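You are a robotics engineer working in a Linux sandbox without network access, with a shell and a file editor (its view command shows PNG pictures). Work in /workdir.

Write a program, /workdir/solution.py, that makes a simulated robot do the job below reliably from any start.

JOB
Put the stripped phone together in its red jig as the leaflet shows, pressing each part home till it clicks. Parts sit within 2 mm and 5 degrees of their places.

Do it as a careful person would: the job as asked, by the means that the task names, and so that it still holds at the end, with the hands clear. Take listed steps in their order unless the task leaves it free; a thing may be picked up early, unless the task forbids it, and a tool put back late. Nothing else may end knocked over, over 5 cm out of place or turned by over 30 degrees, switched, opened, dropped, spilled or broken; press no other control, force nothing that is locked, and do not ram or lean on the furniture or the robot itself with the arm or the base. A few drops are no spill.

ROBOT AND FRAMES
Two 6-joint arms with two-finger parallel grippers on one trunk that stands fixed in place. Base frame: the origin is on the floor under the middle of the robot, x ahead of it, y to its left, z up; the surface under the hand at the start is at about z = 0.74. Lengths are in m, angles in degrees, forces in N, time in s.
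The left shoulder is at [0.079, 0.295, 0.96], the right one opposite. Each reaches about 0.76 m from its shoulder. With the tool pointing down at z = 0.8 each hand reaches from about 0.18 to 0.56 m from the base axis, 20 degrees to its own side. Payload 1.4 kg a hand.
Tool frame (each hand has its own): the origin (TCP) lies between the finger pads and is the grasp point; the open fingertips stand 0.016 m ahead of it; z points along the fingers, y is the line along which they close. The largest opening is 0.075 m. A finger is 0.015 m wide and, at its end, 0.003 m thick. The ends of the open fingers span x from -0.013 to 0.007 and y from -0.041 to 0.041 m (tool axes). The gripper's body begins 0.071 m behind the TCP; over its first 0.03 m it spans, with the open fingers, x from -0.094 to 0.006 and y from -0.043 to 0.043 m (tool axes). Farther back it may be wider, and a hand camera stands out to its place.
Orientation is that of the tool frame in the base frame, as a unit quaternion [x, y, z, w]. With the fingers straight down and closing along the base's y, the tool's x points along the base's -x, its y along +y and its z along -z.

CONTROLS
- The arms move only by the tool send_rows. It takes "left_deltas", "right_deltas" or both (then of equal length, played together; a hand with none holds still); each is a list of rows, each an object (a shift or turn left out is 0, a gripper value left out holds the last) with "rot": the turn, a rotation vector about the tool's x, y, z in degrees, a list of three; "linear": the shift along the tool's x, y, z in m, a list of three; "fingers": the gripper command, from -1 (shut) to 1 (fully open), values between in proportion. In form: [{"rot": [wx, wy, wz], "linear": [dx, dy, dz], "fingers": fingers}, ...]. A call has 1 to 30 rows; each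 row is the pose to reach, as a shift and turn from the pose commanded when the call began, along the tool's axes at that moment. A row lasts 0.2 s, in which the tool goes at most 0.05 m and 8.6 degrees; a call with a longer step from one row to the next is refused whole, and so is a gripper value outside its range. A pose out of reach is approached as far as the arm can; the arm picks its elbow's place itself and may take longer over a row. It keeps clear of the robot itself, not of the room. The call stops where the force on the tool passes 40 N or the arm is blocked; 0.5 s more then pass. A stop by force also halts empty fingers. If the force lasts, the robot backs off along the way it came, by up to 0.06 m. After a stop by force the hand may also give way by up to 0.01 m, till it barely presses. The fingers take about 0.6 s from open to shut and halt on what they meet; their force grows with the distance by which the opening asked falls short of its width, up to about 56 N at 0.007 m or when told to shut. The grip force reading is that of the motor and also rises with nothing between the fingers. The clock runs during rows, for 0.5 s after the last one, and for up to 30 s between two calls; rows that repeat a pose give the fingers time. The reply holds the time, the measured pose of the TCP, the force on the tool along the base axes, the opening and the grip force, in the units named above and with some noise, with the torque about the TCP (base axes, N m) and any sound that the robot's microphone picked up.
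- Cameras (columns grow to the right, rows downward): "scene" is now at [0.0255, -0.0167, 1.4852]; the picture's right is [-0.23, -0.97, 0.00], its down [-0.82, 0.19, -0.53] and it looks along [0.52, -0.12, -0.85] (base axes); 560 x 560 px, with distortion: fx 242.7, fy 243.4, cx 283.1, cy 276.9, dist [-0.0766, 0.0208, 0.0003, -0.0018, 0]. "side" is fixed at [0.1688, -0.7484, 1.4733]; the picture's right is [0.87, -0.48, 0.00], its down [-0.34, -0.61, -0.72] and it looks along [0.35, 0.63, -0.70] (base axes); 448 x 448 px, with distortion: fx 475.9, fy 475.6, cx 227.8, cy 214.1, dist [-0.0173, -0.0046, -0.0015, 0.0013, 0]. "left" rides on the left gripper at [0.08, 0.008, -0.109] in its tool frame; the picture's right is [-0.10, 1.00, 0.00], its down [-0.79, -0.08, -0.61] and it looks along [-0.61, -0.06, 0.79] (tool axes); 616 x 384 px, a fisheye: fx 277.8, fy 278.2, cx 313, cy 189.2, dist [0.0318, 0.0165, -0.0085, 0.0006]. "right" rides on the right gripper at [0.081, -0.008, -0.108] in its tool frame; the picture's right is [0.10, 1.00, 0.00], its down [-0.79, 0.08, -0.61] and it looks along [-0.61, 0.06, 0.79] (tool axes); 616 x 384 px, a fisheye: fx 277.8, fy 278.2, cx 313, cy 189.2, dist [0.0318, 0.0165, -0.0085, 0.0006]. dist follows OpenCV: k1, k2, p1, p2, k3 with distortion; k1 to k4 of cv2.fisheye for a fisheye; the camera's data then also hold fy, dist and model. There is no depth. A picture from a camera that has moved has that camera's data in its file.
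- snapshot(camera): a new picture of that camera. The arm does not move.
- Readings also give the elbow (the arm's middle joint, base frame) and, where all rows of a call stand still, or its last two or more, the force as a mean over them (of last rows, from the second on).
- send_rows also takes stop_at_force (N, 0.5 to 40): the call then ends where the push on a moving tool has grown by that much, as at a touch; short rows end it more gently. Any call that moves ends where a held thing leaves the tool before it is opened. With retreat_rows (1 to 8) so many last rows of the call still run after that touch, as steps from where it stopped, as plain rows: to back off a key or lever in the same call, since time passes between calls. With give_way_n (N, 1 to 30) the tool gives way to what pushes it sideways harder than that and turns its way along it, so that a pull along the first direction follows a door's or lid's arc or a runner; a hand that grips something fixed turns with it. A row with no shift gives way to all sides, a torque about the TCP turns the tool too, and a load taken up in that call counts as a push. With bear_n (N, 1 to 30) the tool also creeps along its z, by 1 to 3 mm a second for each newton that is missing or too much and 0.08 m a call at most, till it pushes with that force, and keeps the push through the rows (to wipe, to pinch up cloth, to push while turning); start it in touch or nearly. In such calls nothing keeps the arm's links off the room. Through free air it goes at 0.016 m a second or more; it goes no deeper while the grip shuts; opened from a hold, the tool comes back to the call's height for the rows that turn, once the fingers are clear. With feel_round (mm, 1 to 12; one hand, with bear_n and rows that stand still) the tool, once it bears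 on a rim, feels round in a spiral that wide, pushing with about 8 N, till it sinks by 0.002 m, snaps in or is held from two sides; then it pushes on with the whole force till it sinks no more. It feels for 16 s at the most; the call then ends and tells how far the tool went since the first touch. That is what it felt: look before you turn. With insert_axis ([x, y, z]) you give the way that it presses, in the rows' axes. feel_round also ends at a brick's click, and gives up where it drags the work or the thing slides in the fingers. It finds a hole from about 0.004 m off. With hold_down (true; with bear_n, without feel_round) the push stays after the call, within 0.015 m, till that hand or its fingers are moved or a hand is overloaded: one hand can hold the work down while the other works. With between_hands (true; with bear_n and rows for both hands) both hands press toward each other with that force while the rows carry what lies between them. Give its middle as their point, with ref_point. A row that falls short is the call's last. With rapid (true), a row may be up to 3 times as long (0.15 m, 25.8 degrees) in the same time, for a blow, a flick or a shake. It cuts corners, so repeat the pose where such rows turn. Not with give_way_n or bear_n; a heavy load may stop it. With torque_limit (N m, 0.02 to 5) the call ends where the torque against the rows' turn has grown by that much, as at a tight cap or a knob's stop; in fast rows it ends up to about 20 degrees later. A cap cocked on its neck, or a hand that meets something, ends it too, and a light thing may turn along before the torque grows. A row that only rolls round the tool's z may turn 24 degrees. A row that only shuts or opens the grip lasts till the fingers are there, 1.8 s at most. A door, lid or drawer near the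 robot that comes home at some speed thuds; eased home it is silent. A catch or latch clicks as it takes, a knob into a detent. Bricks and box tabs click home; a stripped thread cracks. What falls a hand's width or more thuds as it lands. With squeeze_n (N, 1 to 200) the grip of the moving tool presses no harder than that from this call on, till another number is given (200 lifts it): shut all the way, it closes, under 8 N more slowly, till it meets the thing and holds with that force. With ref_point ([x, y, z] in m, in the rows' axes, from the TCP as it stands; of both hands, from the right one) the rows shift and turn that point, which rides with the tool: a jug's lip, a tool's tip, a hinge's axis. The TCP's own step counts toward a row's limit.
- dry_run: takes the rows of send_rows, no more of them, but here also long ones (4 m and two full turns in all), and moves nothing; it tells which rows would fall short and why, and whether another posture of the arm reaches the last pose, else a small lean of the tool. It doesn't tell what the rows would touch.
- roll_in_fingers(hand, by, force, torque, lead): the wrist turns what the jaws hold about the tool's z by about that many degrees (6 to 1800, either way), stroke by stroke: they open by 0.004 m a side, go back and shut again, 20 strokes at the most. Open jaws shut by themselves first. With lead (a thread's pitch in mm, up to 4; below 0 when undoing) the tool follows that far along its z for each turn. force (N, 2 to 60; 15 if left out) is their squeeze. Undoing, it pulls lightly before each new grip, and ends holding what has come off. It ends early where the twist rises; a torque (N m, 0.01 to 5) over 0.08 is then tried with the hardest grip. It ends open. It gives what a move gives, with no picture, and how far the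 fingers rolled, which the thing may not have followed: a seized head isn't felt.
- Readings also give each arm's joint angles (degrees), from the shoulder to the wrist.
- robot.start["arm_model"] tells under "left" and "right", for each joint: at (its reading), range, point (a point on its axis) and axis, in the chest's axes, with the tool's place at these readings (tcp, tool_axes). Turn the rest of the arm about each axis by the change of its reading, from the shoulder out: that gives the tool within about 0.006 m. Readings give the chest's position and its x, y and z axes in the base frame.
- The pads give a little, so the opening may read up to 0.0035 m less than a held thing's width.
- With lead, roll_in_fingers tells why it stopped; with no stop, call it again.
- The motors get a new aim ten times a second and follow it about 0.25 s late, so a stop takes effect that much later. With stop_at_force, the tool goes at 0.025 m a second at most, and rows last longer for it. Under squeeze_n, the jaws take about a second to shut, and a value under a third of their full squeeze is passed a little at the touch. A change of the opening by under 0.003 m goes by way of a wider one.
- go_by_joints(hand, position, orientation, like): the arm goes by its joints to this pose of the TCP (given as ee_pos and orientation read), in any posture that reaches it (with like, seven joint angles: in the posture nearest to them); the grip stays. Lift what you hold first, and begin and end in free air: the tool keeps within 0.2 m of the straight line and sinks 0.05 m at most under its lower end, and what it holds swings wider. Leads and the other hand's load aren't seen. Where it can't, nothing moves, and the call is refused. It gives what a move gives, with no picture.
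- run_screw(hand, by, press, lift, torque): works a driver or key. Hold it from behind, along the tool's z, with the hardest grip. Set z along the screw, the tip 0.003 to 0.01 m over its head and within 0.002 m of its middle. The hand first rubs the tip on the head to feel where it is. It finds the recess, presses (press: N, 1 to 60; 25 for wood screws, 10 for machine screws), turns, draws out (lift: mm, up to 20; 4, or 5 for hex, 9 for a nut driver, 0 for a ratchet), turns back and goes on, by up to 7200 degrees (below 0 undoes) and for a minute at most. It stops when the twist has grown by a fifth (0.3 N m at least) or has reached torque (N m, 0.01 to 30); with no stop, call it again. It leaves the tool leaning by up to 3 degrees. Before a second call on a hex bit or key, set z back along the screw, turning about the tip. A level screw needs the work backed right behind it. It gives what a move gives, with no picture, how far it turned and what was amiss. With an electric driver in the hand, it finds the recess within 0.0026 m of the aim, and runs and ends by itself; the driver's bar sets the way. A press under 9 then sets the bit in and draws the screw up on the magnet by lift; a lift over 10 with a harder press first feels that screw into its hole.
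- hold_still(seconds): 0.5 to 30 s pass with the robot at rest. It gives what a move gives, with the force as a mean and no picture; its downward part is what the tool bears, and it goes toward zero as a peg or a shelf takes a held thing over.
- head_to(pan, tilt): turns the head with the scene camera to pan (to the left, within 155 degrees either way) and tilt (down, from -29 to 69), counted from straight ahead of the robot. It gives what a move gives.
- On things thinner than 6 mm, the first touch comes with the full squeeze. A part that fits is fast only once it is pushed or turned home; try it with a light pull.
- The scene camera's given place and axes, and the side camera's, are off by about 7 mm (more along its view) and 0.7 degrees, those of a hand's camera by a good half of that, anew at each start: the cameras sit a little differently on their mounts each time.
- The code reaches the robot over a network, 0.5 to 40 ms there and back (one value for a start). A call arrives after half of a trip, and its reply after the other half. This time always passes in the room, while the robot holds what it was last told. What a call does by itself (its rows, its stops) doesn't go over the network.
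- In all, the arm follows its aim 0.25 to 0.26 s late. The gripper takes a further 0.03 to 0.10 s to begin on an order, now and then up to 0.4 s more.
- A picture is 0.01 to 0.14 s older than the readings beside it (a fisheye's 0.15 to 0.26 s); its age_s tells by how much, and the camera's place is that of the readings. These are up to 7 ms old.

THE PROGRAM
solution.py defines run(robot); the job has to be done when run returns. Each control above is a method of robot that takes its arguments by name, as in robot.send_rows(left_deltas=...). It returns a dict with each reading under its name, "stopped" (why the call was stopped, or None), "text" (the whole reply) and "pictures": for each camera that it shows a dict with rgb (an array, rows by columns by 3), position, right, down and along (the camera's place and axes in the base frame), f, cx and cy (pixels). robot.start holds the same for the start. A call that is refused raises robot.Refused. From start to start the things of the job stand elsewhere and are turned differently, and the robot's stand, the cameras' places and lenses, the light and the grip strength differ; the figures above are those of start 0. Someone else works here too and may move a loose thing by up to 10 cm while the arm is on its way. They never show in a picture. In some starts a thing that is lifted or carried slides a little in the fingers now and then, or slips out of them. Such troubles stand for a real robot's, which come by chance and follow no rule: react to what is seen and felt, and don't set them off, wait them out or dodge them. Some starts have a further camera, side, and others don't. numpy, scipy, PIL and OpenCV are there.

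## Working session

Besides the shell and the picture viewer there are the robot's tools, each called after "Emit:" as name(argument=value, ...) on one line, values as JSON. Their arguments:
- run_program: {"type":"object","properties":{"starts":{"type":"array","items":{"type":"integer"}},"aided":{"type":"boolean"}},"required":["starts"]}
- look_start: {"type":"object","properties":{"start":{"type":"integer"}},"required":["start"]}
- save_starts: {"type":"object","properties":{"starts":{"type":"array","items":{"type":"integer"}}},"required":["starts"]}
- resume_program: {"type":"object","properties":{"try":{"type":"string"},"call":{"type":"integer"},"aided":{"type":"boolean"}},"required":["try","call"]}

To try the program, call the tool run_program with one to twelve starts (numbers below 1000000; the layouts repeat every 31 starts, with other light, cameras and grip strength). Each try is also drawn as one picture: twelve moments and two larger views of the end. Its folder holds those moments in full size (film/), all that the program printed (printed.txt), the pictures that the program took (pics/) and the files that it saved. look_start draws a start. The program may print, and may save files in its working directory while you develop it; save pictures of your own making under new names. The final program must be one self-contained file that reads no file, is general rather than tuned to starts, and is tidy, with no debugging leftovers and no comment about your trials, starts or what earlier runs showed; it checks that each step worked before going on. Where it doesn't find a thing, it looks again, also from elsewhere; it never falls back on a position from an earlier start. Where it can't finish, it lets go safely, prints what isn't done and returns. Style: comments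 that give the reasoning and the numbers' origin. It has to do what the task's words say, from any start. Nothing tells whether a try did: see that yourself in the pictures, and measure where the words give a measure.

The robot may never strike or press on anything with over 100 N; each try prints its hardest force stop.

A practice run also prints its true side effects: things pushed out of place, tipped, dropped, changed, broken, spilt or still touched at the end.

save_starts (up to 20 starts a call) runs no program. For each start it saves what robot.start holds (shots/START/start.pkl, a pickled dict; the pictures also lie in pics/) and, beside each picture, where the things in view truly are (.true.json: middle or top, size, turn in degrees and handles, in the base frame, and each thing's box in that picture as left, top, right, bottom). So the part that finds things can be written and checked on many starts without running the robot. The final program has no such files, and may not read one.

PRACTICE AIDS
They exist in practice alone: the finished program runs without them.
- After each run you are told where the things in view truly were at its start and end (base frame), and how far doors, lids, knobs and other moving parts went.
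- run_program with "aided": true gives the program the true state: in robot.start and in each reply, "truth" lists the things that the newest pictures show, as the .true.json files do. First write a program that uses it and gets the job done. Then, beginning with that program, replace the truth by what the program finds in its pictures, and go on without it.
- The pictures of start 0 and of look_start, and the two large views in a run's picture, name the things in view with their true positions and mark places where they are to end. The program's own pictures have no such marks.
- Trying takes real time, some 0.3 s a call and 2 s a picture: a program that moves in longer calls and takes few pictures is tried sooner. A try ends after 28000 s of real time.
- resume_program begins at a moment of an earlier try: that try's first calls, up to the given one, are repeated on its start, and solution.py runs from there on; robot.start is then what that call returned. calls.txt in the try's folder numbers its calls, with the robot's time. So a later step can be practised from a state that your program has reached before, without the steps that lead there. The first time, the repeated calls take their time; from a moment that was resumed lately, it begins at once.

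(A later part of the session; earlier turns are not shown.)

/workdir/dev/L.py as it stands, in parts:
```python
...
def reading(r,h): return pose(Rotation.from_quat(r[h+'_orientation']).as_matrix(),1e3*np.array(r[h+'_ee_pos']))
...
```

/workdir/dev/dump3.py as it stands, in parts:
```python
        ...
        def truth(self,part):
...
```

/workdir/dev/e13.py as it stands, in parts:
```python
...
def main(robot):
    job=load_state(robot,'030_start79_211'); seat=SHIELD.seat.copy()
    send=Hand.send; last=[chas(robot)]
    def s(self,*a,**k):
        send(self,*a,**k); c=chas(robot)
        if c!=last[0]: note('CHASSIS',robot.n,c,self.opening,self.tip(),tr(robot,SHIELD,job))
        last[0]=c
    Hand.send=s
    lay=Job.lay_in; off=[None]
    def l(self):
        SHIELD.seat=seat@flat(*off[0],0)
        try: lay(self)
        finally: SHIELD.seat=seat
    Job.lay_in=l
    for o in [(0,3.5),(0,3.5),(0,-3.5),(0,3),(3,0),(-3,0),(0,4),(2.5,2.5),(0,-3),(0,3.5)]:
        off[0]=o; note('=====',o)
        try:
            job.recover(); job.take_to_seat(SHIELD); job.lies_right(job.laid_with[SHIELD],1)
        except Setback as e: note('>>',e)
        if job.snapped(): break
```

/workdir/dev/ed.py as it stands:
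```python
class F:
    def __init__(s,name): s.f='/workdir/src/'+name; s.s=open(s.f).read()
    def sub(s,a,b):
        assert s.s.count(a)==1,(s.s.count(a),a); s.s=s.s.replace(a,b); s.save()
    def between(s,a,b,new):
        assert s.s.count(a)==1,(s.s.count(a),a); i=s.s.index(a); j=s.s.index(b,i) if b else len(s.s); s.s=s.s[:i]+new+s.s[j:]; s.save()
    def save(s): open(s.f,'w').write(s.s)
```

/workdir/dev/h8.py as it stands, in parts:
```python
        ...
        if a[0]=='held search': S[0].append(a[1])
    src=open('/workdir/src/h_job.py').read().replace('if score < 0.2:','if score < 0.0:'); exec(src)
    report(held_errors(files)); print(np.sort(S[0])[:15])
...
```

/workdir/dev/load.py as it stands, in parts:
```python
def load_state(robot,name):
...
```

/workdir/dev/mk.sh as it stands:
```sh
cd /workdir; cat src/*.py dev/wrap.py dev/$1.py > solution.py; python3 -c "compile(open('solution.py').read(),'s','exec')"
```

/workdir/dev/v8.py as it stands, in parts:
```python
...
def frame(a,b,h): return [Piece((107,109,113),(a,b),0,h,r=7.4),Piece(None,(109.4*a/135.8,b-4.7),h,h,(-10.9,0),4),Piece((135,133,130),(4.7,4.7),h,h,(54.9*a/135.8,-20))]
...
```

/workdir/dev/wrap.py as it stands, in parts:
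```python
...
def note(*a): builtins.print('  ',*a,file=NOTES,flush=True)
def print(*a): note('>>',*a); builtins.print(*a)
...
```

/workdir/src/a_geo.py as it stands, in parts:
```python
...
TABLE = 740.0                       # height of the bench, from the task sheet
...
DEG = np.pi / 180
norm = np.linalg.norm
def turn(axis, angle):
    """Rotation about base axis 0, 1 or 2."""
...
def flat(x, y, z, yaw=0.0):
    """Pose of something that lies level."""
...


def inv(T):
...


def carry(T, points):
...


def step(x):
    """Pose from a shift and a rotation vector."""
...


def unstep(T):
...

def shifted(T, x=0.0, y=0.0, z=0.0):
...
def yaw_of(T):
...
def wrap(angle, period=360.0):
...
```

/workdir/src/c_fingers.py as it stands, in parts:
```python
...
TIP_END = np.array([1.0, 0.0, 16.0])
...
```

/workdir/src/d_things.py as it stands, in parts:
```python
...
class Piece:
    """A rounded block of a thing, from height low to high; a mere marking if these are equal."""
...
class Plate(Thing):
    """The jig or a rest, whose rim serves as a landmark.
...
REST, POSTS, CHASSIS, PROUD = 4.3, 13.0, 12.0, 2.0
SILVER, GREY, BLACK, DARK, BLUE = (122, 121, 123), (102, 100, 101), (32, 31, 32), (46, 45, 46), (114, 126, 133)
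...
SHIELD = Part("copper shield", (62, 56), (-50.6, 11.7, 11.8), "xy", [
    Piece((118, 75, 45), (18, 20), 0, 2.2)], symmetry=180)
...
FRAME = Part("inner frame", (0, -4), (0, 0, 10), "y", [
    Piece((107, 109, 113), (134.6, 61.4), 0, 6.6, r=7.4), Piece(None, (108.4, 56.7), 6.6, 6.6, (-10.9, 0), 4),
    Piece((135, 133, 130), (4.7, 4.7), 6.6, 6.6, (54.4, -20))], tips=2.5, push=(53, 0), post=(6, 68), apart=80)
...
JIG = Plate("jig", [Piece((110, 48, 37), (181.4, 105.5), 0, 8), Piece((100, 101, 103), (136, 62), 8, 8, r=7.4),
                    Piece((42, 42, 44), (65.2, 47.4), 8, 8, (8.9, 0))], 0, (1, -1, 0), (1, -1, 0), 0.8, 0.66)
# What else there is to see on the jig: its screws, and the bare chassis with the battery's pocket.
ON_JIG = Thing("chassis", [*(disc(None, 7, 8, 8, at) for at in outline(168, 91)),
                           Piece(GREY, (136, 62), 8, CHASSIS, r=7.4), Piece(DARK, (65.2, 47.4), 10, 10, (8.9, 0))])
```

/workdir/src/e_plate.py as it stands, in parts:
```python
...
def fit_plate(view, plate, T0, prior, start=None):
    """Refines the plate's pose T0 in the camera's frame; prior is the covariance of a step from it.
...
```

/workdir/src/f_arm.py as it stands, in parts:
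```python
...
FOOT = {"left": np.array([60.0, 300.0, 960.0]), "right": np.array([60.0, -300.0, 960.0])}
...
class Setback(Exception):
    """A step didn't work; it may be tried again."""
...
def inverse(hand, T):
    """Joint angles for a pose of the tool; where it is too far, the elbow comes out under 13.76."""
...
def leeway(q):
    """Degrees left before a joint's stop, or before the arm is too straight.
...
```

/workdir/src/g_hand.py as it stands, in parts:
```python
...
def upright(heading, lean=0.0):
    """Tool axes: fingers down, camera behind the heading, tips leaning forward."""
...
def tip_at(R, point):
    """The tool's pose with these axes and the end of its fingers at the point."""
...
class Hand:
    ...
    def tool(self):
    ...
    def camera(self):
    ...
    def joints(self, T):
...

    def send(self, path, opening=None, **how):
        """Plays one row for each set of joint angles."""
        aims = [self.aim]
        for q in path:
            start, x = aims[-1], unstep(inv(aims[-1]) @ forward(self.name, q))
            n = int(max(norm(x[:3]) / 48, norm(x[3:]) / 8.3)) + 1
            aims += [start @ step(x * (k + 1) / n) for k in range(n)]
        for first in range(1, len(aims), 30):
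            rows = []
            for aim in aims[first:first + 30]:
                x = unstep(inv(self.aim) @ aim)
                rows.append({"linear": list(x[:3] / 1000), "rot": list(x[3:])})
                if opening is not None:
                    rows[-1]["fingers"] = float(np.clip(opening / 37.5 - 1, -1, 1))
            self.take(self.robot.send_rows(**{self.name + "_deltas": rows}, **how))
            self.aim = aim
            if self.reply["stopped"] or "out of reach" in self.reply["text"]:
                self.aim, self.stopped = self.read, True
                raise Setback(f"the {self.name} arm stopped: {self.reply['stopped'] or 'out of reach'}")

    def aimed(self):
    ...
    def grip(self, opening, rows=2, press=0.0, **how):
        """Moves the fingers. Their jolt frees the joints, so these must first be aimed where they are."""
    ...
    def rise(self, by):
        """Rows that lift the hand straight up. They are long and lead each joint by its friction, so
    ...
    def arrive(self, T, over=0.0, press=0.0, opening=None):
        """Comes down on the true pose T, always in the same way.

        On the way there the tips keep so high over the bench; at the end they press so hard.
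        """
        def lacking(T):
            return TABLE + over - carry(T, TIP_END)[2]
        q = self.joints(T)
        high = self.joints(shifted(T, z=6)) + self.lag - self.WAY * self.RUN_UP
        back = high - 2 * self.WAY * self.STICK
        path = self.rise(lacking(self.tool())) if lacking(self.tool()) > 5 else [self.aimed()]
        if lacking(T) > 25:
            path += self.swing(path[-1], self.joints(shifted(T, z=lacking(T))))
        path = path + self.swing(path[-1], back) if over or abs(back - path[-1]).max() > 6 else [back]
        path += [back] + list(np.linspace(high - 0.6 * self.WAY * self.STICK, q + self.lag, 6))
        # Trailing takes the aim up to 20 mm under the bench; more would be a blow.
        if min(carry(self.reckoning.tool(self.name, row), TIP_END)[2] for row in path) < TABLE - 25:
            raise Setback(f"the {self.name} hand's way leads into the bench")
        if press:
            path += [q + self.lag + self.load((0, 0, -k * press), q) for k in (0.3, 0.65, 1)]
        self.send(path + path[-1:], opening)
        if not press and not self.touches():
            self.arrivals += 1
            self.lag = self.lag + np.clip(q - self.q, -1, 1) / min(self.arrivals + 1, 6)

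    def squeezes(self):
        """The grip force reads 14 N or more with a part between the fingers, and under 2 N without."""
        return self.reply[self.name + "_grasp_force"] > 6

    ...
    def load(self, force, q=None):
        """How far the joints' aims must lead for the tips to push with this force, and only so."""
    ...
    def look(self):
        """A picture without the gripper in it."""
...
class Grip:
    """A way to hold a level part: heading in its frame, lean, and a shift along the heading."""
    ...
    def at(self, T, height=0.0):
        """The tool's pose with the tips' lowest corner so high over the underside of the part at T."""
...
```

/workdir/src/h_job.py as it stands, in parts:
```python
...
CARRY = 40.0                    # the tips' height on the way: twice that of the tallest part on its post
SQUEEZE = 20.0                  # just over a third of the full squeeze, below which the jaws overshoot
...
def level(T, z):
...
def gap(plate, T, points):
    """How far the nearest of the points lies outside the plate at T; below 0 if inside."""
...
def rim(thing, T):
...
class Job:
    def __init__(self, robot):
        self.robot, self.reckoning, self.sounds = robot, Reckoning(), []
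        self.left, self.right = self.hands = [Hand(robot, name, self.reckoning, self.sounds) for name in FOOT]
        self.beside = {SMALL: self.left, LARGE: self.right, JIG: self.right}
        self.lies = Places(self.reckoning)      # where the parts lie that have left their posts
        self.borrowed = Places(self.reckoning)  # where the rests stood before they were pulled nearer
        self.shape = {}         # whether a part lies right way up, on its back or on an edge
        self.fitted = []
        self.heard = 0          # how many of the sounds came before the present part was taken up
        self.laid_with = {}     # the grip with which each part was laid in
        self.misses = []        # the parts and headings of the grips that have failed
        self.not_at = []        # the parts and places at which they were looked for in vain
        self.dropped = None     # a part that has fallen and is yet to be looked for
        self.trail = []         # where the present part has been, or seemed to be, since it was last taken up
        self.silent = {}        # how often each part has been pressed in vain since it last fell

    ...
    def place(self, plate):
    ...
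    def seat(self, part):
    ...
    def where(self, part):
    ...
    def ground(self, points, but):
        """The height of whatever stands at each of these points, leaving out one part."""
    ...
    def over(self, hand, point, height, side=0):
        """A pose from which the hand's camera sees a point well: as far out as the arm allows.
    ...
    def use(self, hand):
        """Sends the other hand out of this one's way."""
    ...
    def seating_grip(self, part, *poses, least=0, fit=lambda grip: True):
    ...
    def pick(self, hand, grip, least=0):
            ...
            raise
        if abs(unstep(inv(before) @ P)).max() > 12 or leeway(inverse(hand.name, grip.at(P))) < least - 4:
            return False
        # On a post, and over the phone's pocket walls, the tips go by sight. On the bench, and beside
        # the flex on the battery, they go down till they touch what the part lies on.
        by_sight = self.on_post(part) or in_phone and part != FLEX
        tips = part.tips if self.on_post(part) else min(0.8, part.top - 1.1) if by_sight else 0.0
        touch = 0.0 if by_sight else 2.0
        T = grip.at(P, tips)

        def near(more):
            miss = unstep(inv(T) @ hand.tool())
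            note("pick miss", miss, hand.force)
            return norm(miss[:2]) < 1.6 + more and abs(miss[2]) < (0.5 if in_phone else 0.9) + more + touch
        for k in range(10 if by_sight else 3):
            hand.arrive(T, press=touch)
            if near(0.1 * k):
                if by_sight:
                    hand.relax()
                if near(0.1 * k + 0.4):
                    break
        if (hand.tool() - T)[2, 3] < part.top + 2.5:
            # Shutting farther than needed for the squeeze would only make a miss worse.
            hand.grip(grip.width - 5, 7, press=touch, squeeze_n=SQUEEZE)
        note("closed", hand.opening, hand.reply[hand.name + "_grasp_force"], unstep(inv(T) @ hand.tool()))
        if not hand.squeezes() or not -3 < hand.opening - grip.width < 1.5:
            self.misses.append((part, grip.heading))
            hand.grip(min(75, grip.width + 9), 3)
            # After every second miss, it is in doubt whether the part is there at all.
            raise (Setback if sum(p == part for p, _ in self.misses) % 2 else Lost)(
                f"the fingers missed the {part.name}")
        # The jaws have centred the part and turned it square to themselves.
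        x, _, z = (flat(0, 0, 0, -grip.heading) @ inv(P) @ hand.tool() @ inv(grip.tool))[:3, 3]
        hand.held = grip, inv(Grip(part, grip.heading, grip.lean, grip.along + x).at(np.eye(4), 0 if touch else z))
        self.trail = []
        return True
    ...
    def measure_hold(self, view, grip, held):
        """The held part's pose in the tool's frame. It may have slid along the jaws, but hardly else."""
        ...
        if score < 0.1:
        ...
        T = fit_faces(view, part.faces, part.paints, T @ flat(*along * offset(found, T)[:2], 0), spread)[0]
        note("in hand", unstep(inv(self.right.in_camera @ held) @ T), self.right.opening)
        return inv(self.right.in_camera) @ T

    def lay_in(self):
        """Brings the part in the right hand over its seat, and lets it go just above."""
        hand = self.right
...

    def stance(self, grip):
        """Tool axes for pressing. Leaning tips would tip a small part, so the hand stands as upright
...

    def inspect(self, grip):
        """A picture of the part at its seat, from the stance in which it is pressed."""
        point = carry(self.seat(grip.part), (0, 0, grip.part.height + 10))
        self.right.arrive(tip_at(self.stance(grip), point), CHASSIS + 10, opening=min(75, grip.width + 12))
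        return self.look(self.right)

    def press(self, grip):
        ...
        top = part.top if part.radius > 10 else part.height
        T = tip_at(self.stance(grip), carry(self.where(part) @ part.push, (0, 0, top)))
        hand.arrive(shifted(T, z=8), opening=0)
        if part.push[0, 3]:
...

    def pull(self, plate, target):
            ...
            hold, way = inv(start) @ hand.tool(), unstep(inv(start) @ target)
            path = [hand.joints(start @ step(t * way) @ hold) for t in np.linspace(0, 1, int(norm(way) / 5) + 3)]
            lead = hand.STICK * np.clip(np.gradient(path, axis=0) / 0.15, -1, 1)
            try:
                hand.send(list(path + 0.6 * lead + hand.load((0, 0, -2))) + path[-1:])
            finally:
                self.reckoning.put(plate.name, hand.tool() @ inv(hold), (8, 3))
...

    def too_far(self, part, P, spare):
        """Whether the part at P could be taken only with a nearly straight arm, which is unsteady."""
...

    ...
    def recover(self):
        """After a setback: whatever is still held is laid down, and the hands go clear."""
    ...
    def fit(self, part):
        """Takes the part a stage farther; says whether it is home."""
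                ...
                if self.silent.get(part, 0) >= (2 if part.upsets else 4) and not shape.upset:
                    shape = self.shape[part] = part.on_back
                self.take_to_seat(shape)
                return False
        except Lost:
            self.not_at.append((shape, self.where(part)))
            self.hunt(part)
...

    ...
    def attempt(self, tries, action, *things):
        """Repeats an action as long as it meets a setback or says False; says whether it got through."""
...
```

```bash
cd /workdir; cp -r src dev/src_v1; python3 - <<'E'
exec(open('/workdir/dev/ed.py').read())
g=F('g_hand.py')
g.sub('''    def send(self, path, opening=None, **how):
        """Plays one row for each set of joint angles."""''','''    def send(self, path, opening=None, wait=0, **how):
        """Plays one row for each set of joint angles; the fingers wait for so many rows."""''')
g.sub('''                if opening is not None:
''','''                if opening is not None and first - 1 + len(rows) > wait:
''')
g.sub('''if lacking(self.tool()) > 5 else [self.aimed()]''','''if lacking(self.tool()) > 5 else [self.q]''')
g.sub('''        self.send(path + path[-1:], opening)
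''','''        # The last aim may lie 10 mm under the hand, which the fingers' jolt would let it sink to.
        self.send(path + path[-1:], opening, wait=2)
''')
g.sub('''    def squeezes(self):
''','''    def slide(self, poses, force):
        """Goes through true poses that lie close together, with the tips pushing with this force."""
        path = [self.joints(T) for T in poses]
        lead = self.STICK * np.clip(np.gradient(path, axis=0) / 0.15, -1, 1)
        self.send(list(path + 0.6 * lead + self.load(force)) + path[-1:])

    def squeezes(self):
''')
d=F('d_things.py')
d.sub('''# What else there is to see on the jig''','''PHONE = Plate("phone", [Piece(GREY, (136, 62), 8, CHASSIS, r=7.4)], 9, (-1, 1, 0), (-1, 1, 0), 0.8, 1.4)
# What else there is to see on the jig''')
d.sub('''                           Piece(GREY, (136, 62), 8, CHASSIS, r=7.4), Piece(DARK''','''                           *PHONE.pieces, Piece(DARK''')
h=F('h_job.py')
h.sub('''            path = [hand.joints(start @ step(t * way) @ hold) for t in np.linspace(0, 1, int(norm(way) / 5) + 3)]
            lead = hand.STICK * np.clip(np.gradient(path, axis=0) / 0.15, -1, 1)
            try:
                hand.send(list(path + 0.6 * lead + hand.load((0, 0, -2))) + path[-1:])
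''','''            try:
                hand.slide([start @ step(t * way) @ hold for t in np.linspace(0, 1, int(norm(way) / 5) + 3)],
                           (0, 0, -2))
''')
h.sub('hand.arrive(shifted(T, z=8), opening=0)','hand.arrive(shifted(T, z=11), opening=0)')
h.sub('''        self.misses = []        # the parts''','''        self.higher = {}        # by how much each part is gripped higher, to keep off the rim of its pocket
        self.misses = []        # the parts''')
h.sub('''        T = grip.at(P, tips)

''','''        T = grip.at(P, tips + in_phone * self.higher.get(part, 0))

''')
h.sub('''        if not hand.squeezes() or not -3 < hand.opening - grip.width < 1.5:
            self.misses.append((part, grip.heading))
''','''        # A small part reads about 0.7 mm narrower than it is, the rim of its pocket 2 mm wider than that.
        # Lifted by this rim, the phone would leave the jig.
        too_wide = hand.opening - grip.width > (0.5 if in_phone and part.radius < 30 else 1.5)
        if too_wide or not hand.squeezes() or hand.opening < grip.width - 3:
            if in_phone:
                self.higher[part] = max(self.higher.get(part, 0) + (0.6 if too_wide and hand.squeezes() else -0.4), 0)
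            self.misses.append((part, grip.heading))
''')
h.sub('''        note("in hand", unstep(inv(self.right.in_camera @ held) @ T), self.right.opening)
        return inv(self.right.in_camera) @ T
''','''        note("in hand", unstep(inv(self.right.in_camera @ held) @ T), self.right.opening)
        slid = unstep(inv(self.right.in_camera @ held) @ T)
        # Edges behind a small part can feign a slide of up to 3 mm, so that much counts only half.
        return held @ step(slid * (np.interp(norm(slid[:2]), (3.3, 5), (0.5, 1)) if part.radius < 30 else 1))
''')
h.sub('''    def too_far(self, part, P, spare):''','''    def find_phone(self):
        """Where the phone lies, going by its grey rim on the red jig."""
        hand = self.right
        self.use(hand)
        hand.arrive(self.over(hand, self.place(JIG)[:3, 3], 60, 1), 60, opening=75)
        view = self.look(hand)
        T, prior = inv(hand.camera()) @ self.place(JIG), np.diag(np.square([10, 10, 0.3, 0.5, 0.5, 8]))
        fits = [fit_plate(view, PHONE, T, prior, T @ flat(x, y, 0)) for x, y in product((0, -12, 12), repeat=2)]
        note("phone", [f and f[2] for f in fits])
        return hand.camera() @ max(filter(None, fits), key=lambda fit: fit[2], default=[T])[0]

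    def push_back(self, part):
        """Slides the phone back if it rides on the jig's rails. The fingertips keep off the given loose part."""
        hand, points = self.right, [(x, 0, CHASSIS) for x in (-30, 0, 30)]
        for _ in range(4):
            spots, jig = carry(self.find_phone(), points), self.place(JIG)
            spot, way = max(((spot, way * (1, 1, 0)) for spot, way in zip(spots, carry(jig, points) - spots)
                             if gap(part, self.where(part), spot) > 7), key=lambda pair: norm(pair[1]))
            note("phone off", way)
            # In its place it seems up to 1 mm off.
            if norm(way) < 1.5:
                return
            R = self.stance(spot, 90)
            spot[2] = self.ground(np.array([spot + way]), part)[0]
            hand.arrive(tip_at(R, spot + (0, 0, 11)), CARRY, opening=0)
            hand.arrive(tip_at(R, spot), press=3)
            hand.slide([shifted(hand.tool(), *t * way) for t in np.linspace(0, 1, 8)], 2 * way / norm(way) - (0, 0, 3))
            hand.send(hand.rise(20))

    def too_far(self, part, P, spare):''')
h.between('''    def stance(self, grip):''','''    def inspect''','''    def stance(self, point, across):
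        """Tool axes for pressing on a point of the phone, if possible with the given heading in the jig's frame.

        Leaning tips would tip a small part, so the hand stands as upright as it can;
        with the wrist rolled sideways it reaches 50 mm farther.
        """
        out = point - FOOT["right"]
        heading = np.arctan2(out[1], out[0]) / DEG
        own = wrap(yaw_of(self.place(JIG)) + across - heading)
        for lean, roll in product(range(40), (own, np.copysign(95, own))):
            R = upright(heading, lean) @ turn(2, -roll)
            if leeway(inverse("right", tip_at(R, point + (0, 0, 25)))) > 10:
                return R
        raise Setback("the phone is out of reach")

    def stance_for(self, grip):
        return self.stance((self.seat(grip.part) @ grip.part.push)[:3, 3], grip.heading)

''')
h.sub('self.right.arrive(tip_at(self.stance(grip), point)','self.right.arrive(tip_at(self.stance_for(grip), point)')
h.sub('T = tip_at(self.stance(grip), carry','T = tip_at(self.stance_for(grip), carry')
E
grep -n "def flat" -A3 src/a_geo.py
cat dev/load.py > dev/e14.py; cat >> dev/e14.py <<'E'
def true_off(robot):
    t=robot.truth['bare chassis']; return np.array([t['centre'][0]*1e3-578,t['centre'][1]*1e3+140,t['yaw']+90,t['tilt'],*(np.array(t['foot_top_z'])*1e3-740)])
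def displace(job,x,y,yaw):
    hand=job.right; grip=job.seating_grip(FRAME); jig=job.place(JIG)
    T=grip.at(shifted(jig,z=10),0)
    hand.arrive(shifted(T,z=15),CARRY,opening=75); job.look(hand); jig=job.place(JIG); T=grip.at(shifted(jig,z=10),0)
    hand.arrive(T,press=2); hand.grip(55,7,press=2,squeeze_n=30); note('grip',grip,hand.opening)
    hold=inv(jig)@hand.tool()
    hand.arrive(shifted(jig@flat(x,y,0,yaw),z=4)@hold); hand.grip(75,3); hand.send(hand.rise(30))
def main(robot):
    job=load_state(robot,'030_start79_211'); job.higher={}
    fp=Job.find_phone
    def f(self):
        P=fp(self); jig=self.place(JIG)
        note('FOUND',robot.n,(P-jig)[:3,3],wrap(yaw_of(P)-yaw_of(jig)),'TRUE',true_off(robot)); return P
    Job.find_phone=f
    job.push_back(SHIELD)
    for o in [(0,7,0),(0,-6,0),(6,0,0),(-4,4,4),(0,3,-6)]:
        note('=====',o)
        try:
            job.recover(); displace(job,*o); job.push_back(SHIELD)
        except Setback as e: note('>>',e)
        if abs(true_off(robot)[:3]).max()>1: break
E
sh dev/mk.sh e14
```

```text
46:def flat(x, y, z, yaw=0.0):
47-    """Pose of something that lies level."""
48-    return pose(turn(2, yaw), (x, y, z))
49-
```

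Emit:
resume_program(try="030_start79", call=211, aided=true)

```text
start 79: the program ran to its end; ended at 682 s after 58 calls; force stops 0; side effects: none; picture: runs/032_start79/film.png
truly, at the start (base frame, m): main camera middle [0.459, 0.048, 0.755], turned -69.0 degrees; green main board middle [0.488, 0.125, 0.755], turned -69.0 degrees; copper shield middle [0.591, 0.032, 0.754], turned -69.0 degrees; vibration motor middle [0.437, 0.106, 0.755], turned -69.0 degrees; blue charging board middle [0.532, 0.009, 0.754], turned -69.0 degrees; black loudspeaker middle [0.547, 0.148, 0.755], turned -69.0 degrees; white phone battery middle [0.492, -0.294, 0.755], turned -112.0 degrees; orange flex strip middle [0.452, -0.392, 0.754], turned -112.0 degrees; black board cover middle [0.568, 0.089, 0.756], turned -69.0 degrees; silver inner frame middle [0.554, -0.375, 0.756], turned -112.0 degrees; grey back panel middle [0.642, -0.412, 0.754], turned -112.0 degrees; twin lens bezel middle [0.51, 0.067, 0.754], turned -69.0 degrees; small parts rest middle [0.517, 0.07, 0.746], turned -69.0 degrees; bare chassis middle [0.578, -0.14, 0.75], turned -90.0 degrees; large parts rest middle [0.557, -0.377, 0.746], turned -112.0 degrees
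truly, at the end (base frame, m): main camera middle [0.56, -0.084, 0.753], turned -90.0 degrees; macro camera middle [0.56, -0.1, 0.753], turned -88.0 degrees; green main board middle [0.587, -0.095, 0.752], turned -90.0 degrees; copper shield middle [0.591, -0.089, 0.756], turned -90.0 degrees; blue charging board middle [0.456, 0.04, 0.754], turned -79.0 degrees; black loudspeaker middle [0.495, 0.174, 0.755], turned -79.0 degrees; white phone battery middle [0.492, -0.294, 0.755], turned -112.0 degrees; orange flex strip middle [0.452, -0.392, 0.754], turned -112.0 degrees; black board cover middle [0.505, 0.113, 0.756], turned -79.0 degrees; silver inner frame middle [0.554, -0.375, 0.756], turned -112.0 degrees; grey back panel middle [0.642, -0.412, 0.754], turned -112.0 degrees; twin lens bezel middle [0.444, 0.101, 0.754], turned -79.0 degrees; bare chassis middle [0.578, -0.14, 0.75], turned -90.0 degrees; small parts rest middle [0.452, 0.102, 0.746], turned -79.0 degrees; orange plug middle [0.479, 0.523, 0.745], turned -90.0 degrees; large parts rest middle [0.557, -0.377, 0.746], turned -112.0 degrees
```

```bash
cd /workdir; cp dev/final_v1.py solution.py; cat > dev/n.sh <<'E'
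sed -e 's/  */ /g' -e 's/\([0-9]\.[0-9][0-9]\)[0-9]*/\1/g' /workdir/runs/$1/notes.txt | grep -v "held search" | cut -c1-170
E
sh dev/n.sh 032_start79 | grep -v "^ look"
```

```text
 phone [np.int64(84), None, None, np.int64(84), np.int64(84), None, np.int64(84), None, None]
 FOUND 3 [-0.13 -0.15 -0.66] 0.20 TRUE [ 0. 0. 0. 0. 8. 12.]
 phone off [0.12 0.1 0. ]
 ===== (0, 7, 0)
 grip Grip(0, -16, 0) 72.3
 [9 send_rows] ['stopped in row 7 (right hand): the held thing left the tool; the commanded pose is now the measured one']
 >> the right arm stopped: stopped in row 7 (right hand): the held thing left the tool; the commanded pose is now the measured one
 ===== (0, -6, 0)
 grip Grip(0, -16, 0) 72.7
 phone [np.int64(83), None, None, np.int64(83), None, None, np.int64(83), None, None]
 FOUND 24 [-0.1 -0.21 -0.66] 0.17 TRUE [ 0. 0. 0. 0. 8. 12.]
 phone off [-0.13 0.16 0. ]
 ===== (6, 0, 0)
 grip Grip(0, -16, 0) 72.8
 phone [np.int64(80), np.int64(80), None, np.int64(80), np.int64(80), None, np.int64(80), None, None]
 FOUND 36 [-0.12 -0.12 -0.66] 0.20 TRUE [ 0. 0. 0. 0. 8. 12.]
 phone off [-0.12 0.06 0. ]
 ===== (-4, 4, 4)
 grip Grip(0, -16, 0) 72.7
 [42 send_rows] ['stopped in row 6 (right hand): the held thing left the tool; the commanded pose is now the measured one']
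 >> the right arm stopped: stopped in row 6 (right hand): the held thing left the tool; the commanded pose is now the measured one
 ===== (0, 3, -6)
 grip Grip(0, -16, 0) 72.9
 phone [np.int64(81), None, None, np.int64(81), np.int64(81), None, np.int64(81), None, None]
 FOUND 58 [-0.1 -0.11 -0.66] 0.14 TRUE [ 0. 0. 0. 0. 8. 12.]
 phone off [-0.12 0.07 0. ]
 real time 115 {'send_rows': (45, 98), 'snapshot': (9, 13), 'go_by_joints': (4, 2)} clock 681.9
```

```bash
cd /workdir; sed -i 's/grip=job.seating_grip(FRAME);/grip=Grip(FRAME,0,0,57);/; s/grip.at(shifted(jig,z=10),0)/grip.at(shifted(jig,z=8),0)/g' dev/e14.py; export OMP_NUM_THREADS=1; python3 - <<'E'
exec(open('/workdir/dev/L.py').read())
for lean in (-16,-8,0,8): print(lean,[leeway(inverse('right',Grip(FRAME,0,lean,57).at(flat(578+dx,-140,748,-90),h))).round() for h in (0,25) for dx in (0,7)])
E
sh dev/mk.sh e14
```

```text
-16 [np.float64(15.0), np.float64(9.0), np.float64(14.0), np.float64(6.0)]
-8 [np.float64(14.0), np.float64(7.0), np.float64(12.0), np.float64(4.0)]
0 [np.float64(11.0), np.float64(3.0), np.float64(8.0), np.float64(-2.0)]
8 [np.float64(5.0), np.float64(-8.0), np.float64(1.0), np.float64(-17.0)]
```

Emit:
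resume_program(try="030_start79", call=211, aided=true)

```text
start 79: the program ran to its end; ended at 689 s after 44 calls; force stops 0; side effects: none; picture: runs/033_start79/film.png
truly, at the start (base frame, m): main camera middle [0.459, 0.048, 0.755], turned -69.0 degrees; green main board middle [0.488, 0.125, 0.755], turned -69.0 degrees; copper shield middle [0.591, 0.032, 0.754], turned -69.0 degrees; vibration motor middle [0.437, 0.106, 0.755], turned -69.0 degrees; blue charging board middle [0.532, 0.009, 0.754], turned -69.0 degrees; black loudspeaker middle [0.547, 0.148, 0.755], turned -69.0 degrees; white phone battery middle [0.492, -0.294, 0.755], turned -112.0 degrees; orange flex strip middle [0.452, -0.392, 0.754], turned -112.0 degrees; black board cover middle [0.568, 0.089, 0.756], turned -69.0 degrees; silver inner frame middle [0.554, -0.375, 0.756], turned -112.0 degrees; grey back panel middle [0.642, -0.412, 0.754], turned -112.0 degrees; twin lens bezel middle [0.51, 0.067, 0.754], turned -69.0 degrees; small parts rest middle [0.517, 0.07, 0.746], turned -69.0 degrees; bare chassis middle [0.578, -0.14, 0.75], turned -90.0 degrees; large parts rest middle [0.557, -0.377, 0.746], turned -112.0 degrees
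truly, at the end (base frame, m): main camera middle [0.564, -0.084, 0.753], turned -91.0 degrees; macro camera middle [0.564, -0.1, 0.753], turned -88.0 degrees; green main board middle [0.59, -0.096, 0.753], turned -90.0 degrees; copper shield middle [0.594, -0.09, 0.757], turned -91.0 degrees; vibration motor middle [0.38, 0.151, 0.755], turned -79.0 degrees; blue charging board middle [0.456, 0.04, 0.754], turned -79.0 degrees; black loudspeaker middle [0.495, 0.174, 0.755], turned -79.0 degrees; white phone battery middle [0.492, -0.294, 0.755], turned -112.0 degrees; orange flex strip middle [0.452, -0.392, 0.754], turned -112.0 degrees; black board cover middle [0.505, 0.113, 0.756], turned -79.0 degrees; silver inner frame middle [0.554, -0.375, 0.756], turned -112.0 degrees; grey back panel middle [0.642, -0.412, 0.754], turned -112.0 degrees; twin lens bezel middle [0.444, 0.101, 0.754], turned -79.0 degrees; bare chassis middle [0.581, -0.14, 0.751], turned -91.0 degrees; small parts rest middle [0.452, 0.102, 0.746], turned -79.0 degrees; orange plug middle [0.479, 0.523, 0.745], turned -90.0 degrees
```

```bash
cd /workdir; cp dev/final_v1.py solution.py; sh dev/n.sh 033_start79 | grep -v "^ look\|^ phone \["
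```

```text
 FOUND 3 [-0.11 -0.09 -0.66] 0.15 TRUE [ 0. 0. 0. 0. 8. 12.]
 phone off [-0.1 0.05 0. ]
 ===== (0, 7, 0)
 grip Grip(0, 0, 57) 60.69
 FOUND 15 [ 5.67 -0.73 -0.38] 0.35 TRUE [ 5. -1. 0. 2. 8. 15.]
 phone off [-5.95 0.66 0. ]
 FOUND 23 [ 5.36 -0.56 -0.44] 0.18 TRUE [ 5. -1. 0. 2. 8. 15.]
 phone off [-5.56 0.51 0. ]
 FOUND 31 [ 5.16 -0.5 -0.41] 0.11 TRUE [ 5. -1. 0. 2. 8. 15.]
 phone off [-5.32 0.44 0. ]
 FOUND 39 [ 4.12 0.16 -0.58] -0.49 TRUE [ 4. 0. -1. 2. 8. 14.]
 phone off [-4.51 -0.18 0. ]
 real time 116 {'send_rows': (38, 105), 'snapshot': (6, 9)} clock 688.6
```

```bash
cd /workdir; export OMP_NUM_THREADS=1; cat > dev/tips.py <<'E'
exec(open('/workdir/dev/L.py').read())
L=load(sys.argv[1])
for i in range(int(sys.argv[2]),min(len(L),int(sys.argv[3]))):
    t,r,c=L[i]; ch=[(x['centre'],x['yaw'],x['tilt'],x['foot_top_z']) for x in r['truth'] if x['name']=='bare chassis']
    if c[0]!='snapshot': print(i,'tip',carry(reading(r,'right'),TIP_END).round(1),r['right_force'],r['right_grip_width'],r.get('heard') or '',*ch)
E
python3 dev/tips.py 033_start79 15 45
```

```text
16 tip [ 574.  -150.9  810.4] [-6.3, -0.7, -0.3] 0.0003  ([0.583, -0.141, 0.752], -90.0, 2, [0.748, 0.755])
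17 tip [ 585.5 -163.3  764.9] [-2.5, -1.4, 0.0] 0.0003  ([0.583, -0.141, 0.752], -90.0, 2, [0.748, 0.755])
18 tip [ 588.2 -161.7  755.5] [3.6, 0.8, 6.5] 0.0003  ([0.583, -0.141, 0.752], -90.0, 0, [0.75, 0.754])
19 tip [ 583.2 -163.2  757. ] [-4.0, -0.3, 0.0] 0.0003  ([0.583, -0.141, 0.752], -90.0, 1, [0.749, 0.754])
20 tip [ 583.5 -163.3  780.3] [0.1, -0.1, -1.3] 0.0003  ([0.583, -0.141, 0.752], -90.0, 2, [0.748, 0.755])
21 tip [ 529.4 -134.4  838.1] [-3.5, -2.1, -1.3] 0.0747  ([0.583, -0.141, 0.752], -90.0, 2, [0.748, 0.755])
22 tip [ 526.9 -113.2  805.6] [0.5, -0.7, 0.2] 0.0747  ([0.583, -0.141, 0.752], -90.0, 2, [0.748, 0.755])
24 tip [ 573.1 -150.7  810.3] [-6.9, -0.6, -0.5] 0.0002  ([0.583, -0.141, 0.752], -90.0, 2, [0.748, 0.755])
25 tip [ 588.  -162.5  769. ] [0.8, 0.5, 1.0] 0.0002  ([0.583, -0.141, 0.752], -90.0, 2, [0.748, 0.755])
26 tip [ 586.5 -163.1  755.2] [2.2, -0.1, 6.1] 0.0002  ([0.583, -0.141, 0.752], -90.0, 0, [0.75, 0.754])
27 tip [ 582.3 -163.6  757.7] [-7.1, -1.8, 0.2] 0.0002  ([0.583, -0.141, 0.752], -90.0, 2, [0.748, 0.755])
28 tip [ 583.  -163.8  777. ] [-0.4, 0.0, -0.9] 0.0002  ([0.583, -0.141, 0.752], -90.0, 2, [0.748, 0.755])
29 tip [ 529.5 -134.   839.3] [-0.7, -0.6, -0.7] 0.0753  ([0.583, -0.141, 0.752], -90.0, 2, [0.748, 0.755])
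30 tip [ 525.7 -114.1  806.6] [-0.8, -0.4, 0.4] 0.0753  ([0.583, -0.141, 0.752], -90.0, 2, [0.748, 0.755])
32 tip [ 572.2 -150.7  810.2] [-6.9, -0.7, -0.2] 0.0  ([0.583, -0.141, 0.752], -90.0, 2, [0.748, 0.755])
33 tip [ 584.4 -163.   765.6] [-6.1, -1.4, 0.2] 0.0  ([0.583, -0.141, 0.752], -90.0, 2, [0.748, 0.755])
34 tip [ 587.  -162.4  755.3] [2.5, 0.5, 5.2] 0.0  ([0.583, -0.141, 0.752], -90.0, 0, [0.75, 0.754])
35 tip [ 584.4 -161.4  761.4] [2.6, -0.3, 0.2] 0.0  ([0.582, -0.14, 0.751], -91.0, 2, [0.748, 0.754])
36 tip [ 582.7 -161.8  782.1] [-1.0, 0.6, -1.4] 0.0  ([0.582, -0.14, 0.751], -91.0, 2, [0.748, 0.754])
37 tip [ 530.2 -134.   840.5] [4.4, 2.0, 0.5] 0.0744  ([0.582, -0.14, 0.751], -91.0, 2, [0.748, 0.754])
38 tip [ 526.3 -114.3  806.2] [0.9, -0.1, -0.1] 0.0744  ([0.582, -0.14, 0.751], -91.0, 2, [0.748, 0.754])
40 tip [567.3 -96.2 809.7] [2.4, 1.3, 1.0] 0.0  ([0.582, -0.14, 0.751], -91.0, 2, [0.748, 0.754])
41 tip [ 585.8 -100.2  771. ] [1.1, 0.7, -0.3] 0.0  ([0.582, -0.14, 0.751], -91.0, 2, [0.748, 0.754])
42 tip [ 583.3 -100.5  758.6] [2.0, 0.1, 6.5] 0.0  ([0.582, -0.14, 0.751], -91.0, 2, [0.748, 0.754])
43 tip [ 580.2 -101.6  761.3] [3.8, 1.0, -0.1] 0.0  ([0.581, -0.14, 0.751], -91.0, 2, [0.748, 0.754])
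44 tip [ 583.  -103.1  788.7] [2.8, 1.0, -0.5] 0.0  ([0.581, -0.14, 0.751], -91.0, 2, [0.748, 0.754])
```

```bash
cd /workdir; python3 - <<'E'
exec(open('/workdir/dev/ed.py').read())
old=open('/workdir/dev/src_v1/h_job.py').read()
g=F('g_hand.py'); g.between('    def slide(self, poses, force):','    def squeezes','')
h=F('h_job.py')
h.sub('''            try:
                hand.slide([start @ step(t * way) @ hold for t in np.linspace(0, 1, int(norm(way) / 5) + 3)],
                           (0, 0, -2))
''','''            path = [hand.joints(start @ step(t * way) @ hold) for t in np.linspace(0, 1, int(norm(way) / 5) + 3)]
            lead = hand.STICK * np.clip(np.gradient(path, axis=0) / 0.15, -1, 1)
            try:
                hand.send(list(path + 0.6 * lead + hand.load((0, 0, -2))) + path[-1:])
''')
h.between('    def stance(self, point, across):','    def inspect',old[old.index('    def stance(self, grip):'):old.index('    def inspect')])
h.s=h.s.replace('stance_for','stance'); h.save()
h.between('    def push_back(self, part):','    def too_far','''    def reseat_phone(self, part):
        """If the phone rides on the jig's rails, lifts it back, together with the part that lies loose on it."""
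        hand = self.right
        for _ in range(4):
            P, jig = self.find_phone(), self.place(JIG)
            # In its place it seems less than 1 mm off.
            if norm(rim(PHONE, P) - rim(PHONE, jig), axis=1).max() < 1.8:
                return
            # The rails leave 20 mm free at each end.
            grip = max((Grip(PHONE, *how) for how in product((0, 180), (0, -8, -16), (57, -57))),
                       key=lambda grip: min(leeway(inverse("right", grip.at(P, 30))), 12))
            hand.arrive(grip.at(P, 30), CARRY, opening=75)
            hand.arrive(grip.at(P, JIG.top), press=2)
            hand.grip(grip.width - 5, 7, press=2, squeeze_n=SQUEEZE)
            note("phone grip", grip, hand.opening)
            if hand.squeezes() and abs(hand.opening - grip.width) < 3:
                hand.arrive(grip.at(jig, JIG.top + 3))
                self.lies[part] = jig @ inv(P) @ self.where(part)
            hand.grip(75, 3)

''')
h.sub('''        return hand.camera() @ max(filter(None, fits), key=lambda fit: fit[2], default=[T])[0]''','''        return level(hand.camera() @ max(filter(None, fits), key=lambda fit: fit[2], default=[T])[0], TABLE)''')
h.sub('''                    shape = self.shape[part] = part.on_back
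''','''                    shape = self.shape[part] = part.on_back
                # The frame and the panel hide the phone's rim.
                if part in self.laid_with and part is not FRAME and FRAME not in self.fitted:
                    self.reseat_phone(part)
''')
E
sed -i 's/push_back/reseat_phone/g; s/Grip(FRAME,0,0,57)/Grip(FRAME,0,-8,57)/' dev/e14.py; sh dev/mk.sh e14
```

```text
(no output)
```

Emit:
resume_program(try="030_start79", call=211, aided=true)

```text
start 79: the program ran to its end; ended at 620 s after 25 calls; force stops 0; side effects: none; picture: runs/034_start79/film.png
truly, at the start (base frame, m): main camera middle [0.459, 0.048, 0.755], turned -69.0 degrees; green main board middle [0.488, 0.125, 0.755], turned -69.0 degrees; copper shield middle [0.591, 0.032, 0.754], turned -69.0 degrees; vibration motor middle [0.437, 0.106, 0.755], turned -69.0 degrees; blue charging board middle [0.532, 0.009, 0.754], turned -69.0 degrees; black loudspeaker middle [0.547, 0.148, 0.755], turned -69.0 degrees; white phone battery middle [0.492, -0.294, 0.755], turned -112.0 degrees; orange flex strip middle [0.452, -0.392, 0.754], turned -112.0 degrees; black board cover middle [0.568, 0.089, 0.756], turned -69.0 degrees; silver inner frame middle [0.554, -0.375, 0.756], turned -112.0 degrees; grey back panel middle [0.642, -0.412, 0.754], turned -112.0 degrees; twin lens bezel middle [0.51, 0.067, 0.754], turned -69.0 degrees; small parts rest middle [0.517, 0.07, 0.746], turned -69.0 degrees; bare chassis middle [0.578, -0.14, 0.75], turned -90.0 degrees; large parts rest middle [0.557, -0.377, 0.746], turned -112.0 degrees
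truly, at the end (base frame, m): main camera middle [0.558, -0.085, 0.754], turned -90.0 degrees; macro camera middle [0.558, -0.101, 0.754], turned -88.0 degrees; green main board middle [0.584, -0.096, 0.754], turned -91.0 degrees; copper shield middle [0.588, -0.09, 0.757], turned -90.0 degrees; vibration motor middle [0.38, 0.151, 0.755], turned -79.0 degrees; blue charging board middle [0.456, 0.04, 0.754], turned -79.0 degrees; black loudspeaker middle [0.495, 0.174, 0.755], turned -79.0 degrees; white phone battery middle [0.492, -0.294, 0.755], turned -112.0 degrees; orange flex strip middle [0.452, -0.392, 0.754], turned -112.0 degrees; black board cover middle [0.505, 0.113, 0.756], turned -79.0 degrees; silver inner frame middle [0.554, -0.375, 0.756], turned -112.0 degrees; grey back panel middle [0.642, -0.412, 0.754], turned -112.0 degrees; twin lens bezel middle [0.444, 0.101, 0.754], turned -79.0 degrees; bare chassis middle [0.576, -0.141, 0.752], turned -90.0 degrees; small parts rest middle [0.452, 0.102, 0.746], turned -79.0 degrees; orange plug middle [0.479, 0.523, 0.745], turned -90.0 degrees
```

```bash
cd /workdir; cp dev/final_v1.py solution.py; sh dev/n.sh 034_start79 | grep -v "^ look\|^ phone \["
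```

```text
 FOUND 3 [-0.11 -0.09 0. ] 0.15 TRUE [ 0. 0. 0. 0. 8. 12.]
 ===== (0, 7, 0)
 grip Grip(0, -8, 57) 61.19
 FOUND 15 [ 5.67 -0.41 0. ] 0.43 TRUE [ 5. -1. 0. 2. 8. 15.]
 phone grip Grip(0, 0, 57) 61.5
 [22 send_rows] ['heard: pop']
 FOUND 25 [-1.12 -0.99 0. ] 0.12 TRUE [-2. -1. 0. 2. 8. 15.]
 real time 66 {'send_rows': (21, 58), 'snapshot': (4, 6)} clock 620.4
```

```bash
cd /workdir; python3 - <<'E'
exec(open('/workdir/dev/ed.py').read())
h=F('h_job.py')
h.sub('''            # In its place it seems less than 1 mm off.
            if norm(rim(PHONE, P) - rim(PHONE, jig), axis=1).max() < 1.8:''','''            # In its place it seems up to 0.7 mm off.
            if norm(rim(PHONE, P) - rim(PHONE, jig), axis=1).max() < 1.2:''')
h.sub('''                hand.arrive(grip.at(jig, JIG.top + 3))
''','''                for k in range(5):
                    hand.arrive(grip.at(jig, JIG.top + 5))
                    if norm((hand.tool() - grip.at(jig))[:2, 3]) < 0.7 + 0.1 * k:
                        break
''')
E
cat >> dev/e14.py <<'E'
    note('===== go on'); job.attempt(8,job.fit,SHIELD); job.attempt(2,job.mend); note(job.sounds,[p.name for p in job.fitted])
E
sh dev/mk.sh e14
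```

```text
(no output)
```

Emit:
resume_program(try="030_start79", call=211, aided=true)

```text
start 79: the program ran to its end; ended at 1126 s after 196 calls; force stops 0; side effects: none; picture: runs/035_start79/film.png
truly, at the start (base frame, m): main camera middle [0.459, 0.048, 0.755], turned -69.0 degrees; green main board middle [0.488, 0.125, 0.755], turned -69.0 degrees; copper shield middle [0.591, 0.032, 0.754], turned -69.0 degrees; vibration motor middle [0.437, 0.106, 0.755], turned -69.0 degrees; blue charging board middle [0.532, 0.009, 0.754], turned -69.0 degrees; black loudspeaker middle [0.547, 0.148, 0.755], turned -69.0 degrees; white phone battery middle [0.492, -0.294, 0.755], turned -112.0 degrees; orange flex strip middle [0.452, -0.392, 0.754], turned -112.0 degrees; black board cover middle [0.568, 0.089, 0.756], turned -69.0 degrees; silver inner frame middle [0.554, -0.375, 0.756], turned -112.0 degrees; grey back panel middle [0.642, -0.412, 0.754], turned -112.0 degrees; twin lens bezel middle [0.51, 0.067, 0.754], turned -69.0 degrees; small parts rest middle [0.517, 0.07, 0.746], turned -69.0 degrees; bare chassis middle [0.578, -0.14, 0.75], turned -90.0 degrees; large parts rest middle [0.557, -0.377, 0.746], turned -112.0 degrees
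truly, at the end (base frame, m): main camera middle [0.56, -0.084, 0.753], turned -90.0 degrees; macro camera middle [0.56, -0.1, 0.753], turned -88.0 degrees; green main board middle [0.586, -0.095, 0.752], turned -91.0 degrees; copper shield middle [0.59, -0.09, 0.755], turned -51.0 degrees; vibration motor middle [0.38, 0.151, 0.755], turned -79.0 degrees; blue charging board middle [0.456, 0.04, 0.754], turned -79.0 degrees; black loudspeaker middle [0.495, 0.174, 0.755], turned -79.0 degrees; white phone battery middle [0.492, -0.294, 0.755], turned -112.0 degrees; orange flex strip middle [0.452, -0.392, 0.754], turned -112.0 degrees; black board cover middle [0.505, 0.113, 0.756], turned -79.0 degrees; silver inner frame middle [0.554, -0.375, 0.756], turned -112.0 degrees; grey back panel middle [0.642, -0.412, 0.754], turned -112.0 degrees; twin lens bezel middle [0.444, 0.101, 0.754], turned -79.0 degrees; bare chassis middle [0.578, -0.14, 0.75], turned -90.0 degrees; small parts rest middle [0.452, 0.102, 0.746], turned -79.0 degrees; orange plug middle [0.479, 0.523, 0.745], turned -90.0 degrees
Setback: the fingers missed the copper shield.
```

```bash
cd /workdir; cp dev/final_v1.py solution.py; sh dev/n.sh 035_start79 | grep -v "^ look\|^ phone \[\|miss"
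```

```text
 FOUND 3 [-0.14 -0.17 0. ] 0.18 TRUE [ 0. 0. 0. 0. 8. 12.]
 ===== (0, 7, 0)
 grip Grip(0, -8, 57) 60.6
 FOUND 15 [ 5.83 -0.67 0. ] 0.65 TRUE [ 5. -1. 1. 2. 8. 15.]
 phone grip Grip(0, 0, 57) 61.1
 FOUND 28 [ 0.22 -0.54 0. ] 0.36 TRUE [ 0. 0. 0. 0. 8. 12.]
 ===== (0, -6, 0)
 grip Grip(0, -8, 57) 61.1
 FOUND 40 [-5.08 -0.88 0. ] 0.08 TRUE [-5. -2. 0. 2. 8. 15.]
 phone grip Grip(0, 0, 57) 61.3
 FOUND 53 [ 0.12 -1.36 0. ] 0.25 TRUE [ 0. -2. 0. 1. 8. 14.]
 phone grip Grip(0, 0, 57) 61.6
 FOUND 63 [-0.04 -0.28 0. ] 0.19 TRUE [ 0. 0. 0. 0. 8. 12.]
 ===== (6, 0, 0)
 grip Grip(0, -8, 57) 60.90
 FOUND 75 [-2.8 -7.84 0. ] 0.32 TRUE [-3. -8. 0. 2. 8. 16.]
 phone grip Grip(0, 0, 57) 61.19
 FOUND 85 [ 0.13 -0.35 0. ] 0.37 TRUE [ 0. 0. 0. 0. 8. 12.]
 ===== (-4, 4, 4)
 grip Grip(0, -8, 57) 60.90
 FOUND 97 [2.69 3.73 0. ] 4.06 TRUE [ 2. 3. 4. 1. 9. 14.]
 phone grip Grip(0, -8, 57) 61.19
 FOUND 110 [-0.5 -1.12 0. ] 0.30 TRUE [-1. -2. 0. 2. 8. 15.]
 phone grip Grip(0, 0, 57) 61.1
 FOUND 124 [1.1 0.03 0. ] 0.59 TRUE [ 1. 0. 1. 2. 8. 14.]
 phone grip Grip(0, 0, 57) 61.3
 FOUND 133 [ 0.1 -0.33 0. ] 0.22 TRUE [ 0. 0. 0. 0. 8. 12.]
 ===== (0, 3, -6)
 grip Grip(0, -8, 57) 61.0
 FOUND 145 [3.68 0.27 0. ] -5.76 TRUE [ 3. 0. -6. 0. 10. 14.]
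 phone grip Grip(0, -8, 57) 61.5
 FOUND 155 [ 0.73 -0.16 0. ] -0.71 TRUE [ 1. 0. -1. 2. 8. 14.]
 phone grip Grip(0, 0, 57) 61.19
 [164 send_rows] ['heard: pop']
 FOUND 167 [-0.03 0.17 0. ] 0.23 TRUE [ 0. 0. 0. 0. 8. 12.]
 ===== go on
 FOUND 169 [-0.04 0.2 0. ] 0.17 TRUE [ 0. 0. 0. 0. 8. 12.]
 stage copper shield [578.84 -92.4 753.8 ] -89.77 None
 relay right Grip(90, 24, 0)
 locate copper shield 0.56 [ 7.5 5.5 -2.8]
 fit [ 7.46 4.55 -0.95] 13.8 tilt [0. 0.08] TRUTH [-0.4 -0.7 0. ] tilt 0 z [16. 18.]
 [175 send_rows] ['heard: snap']
 closed 19.09 16.2 [-0.29 -1.12 -0.21 -0.07 0.09 -0.05]
 HOME? ['snap'] TRUTH [-0.4 0.3 0. ] tilt 0 z [14. 16.]
 mend main camera
 locate main camera 0.54 [ 1.09 -0.42 -0. ]
 fit [ 0.75 -0.16 -0.53] 12.0 tilt [0. 0.13] TRUTH [-0.1 -0.2 0. ] tilt 0 z [10. 15.]
 touch [-0.41 -0.67 -0.05] [-3.6 -2.5 2.8] lean 4
 press 4 [-0.49 -0.18 -0.44] [ 0.5 -0.7 4.5]
 press 6 [-1.48 0.7 -1.73] [-3.2 -2.7 6.7]
 mend macro camera
 locate macro camera 0.58 [-0.11 -0.05 -0. ]
 fit [-0.43 -0.28 0.72] 12.0 tilt [0. 0.04] TRUTH [-0.1 -0.2 2. ] tilt 0 z [10. 15.]
 touch [-0.38 1.22 0.14] [-1. -0.1 4.3] lean 2
 press 4 [-0.97 1.34 -0.84] [-4.1 -1.1 5.7]
 press 6 [-1.11 1.12 -1.46] [-4.6 -3.2 6.2]
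 mend copper shield
 locate copper shield 0.27 [-3.99 1.68 2.8 ]
 fit [-3.89 1.31 0.41] 13.8 tilt [0. 0.02] TRUTH [ 0.6 0.3 39. ] tilt 0 z [14. 16.]
 ['snap', 'snap', 'snap', 'pop', 'snap'] ['macro camera', 'main camera', 'main board']
 real time 556 {'send_rows': (171, 509), 'snapshot': (25, 40)} clock 1125.6
```

```bash
cd /workdir; sed -i "s/seat=SHIELD.seat.copy()/seat=SHIELD.seat.copy(); job.higher={}/; s/for o in \[.*\]:/for o in [(0,4.5),(0,4.5),(0,-4.5),(0,4.5),(4,0),(-4,0),(0,5),(3.5,3.5),(0,-4),(0,4.5),(0,4),(0,4),(0,4),(0,0),(0,0)]:/; s/note('=====',o)/note('=====',o,list(job.higher.values()))/" dev/e13.py; sh dev/mk.sh e13
```

```text
(no output)
```

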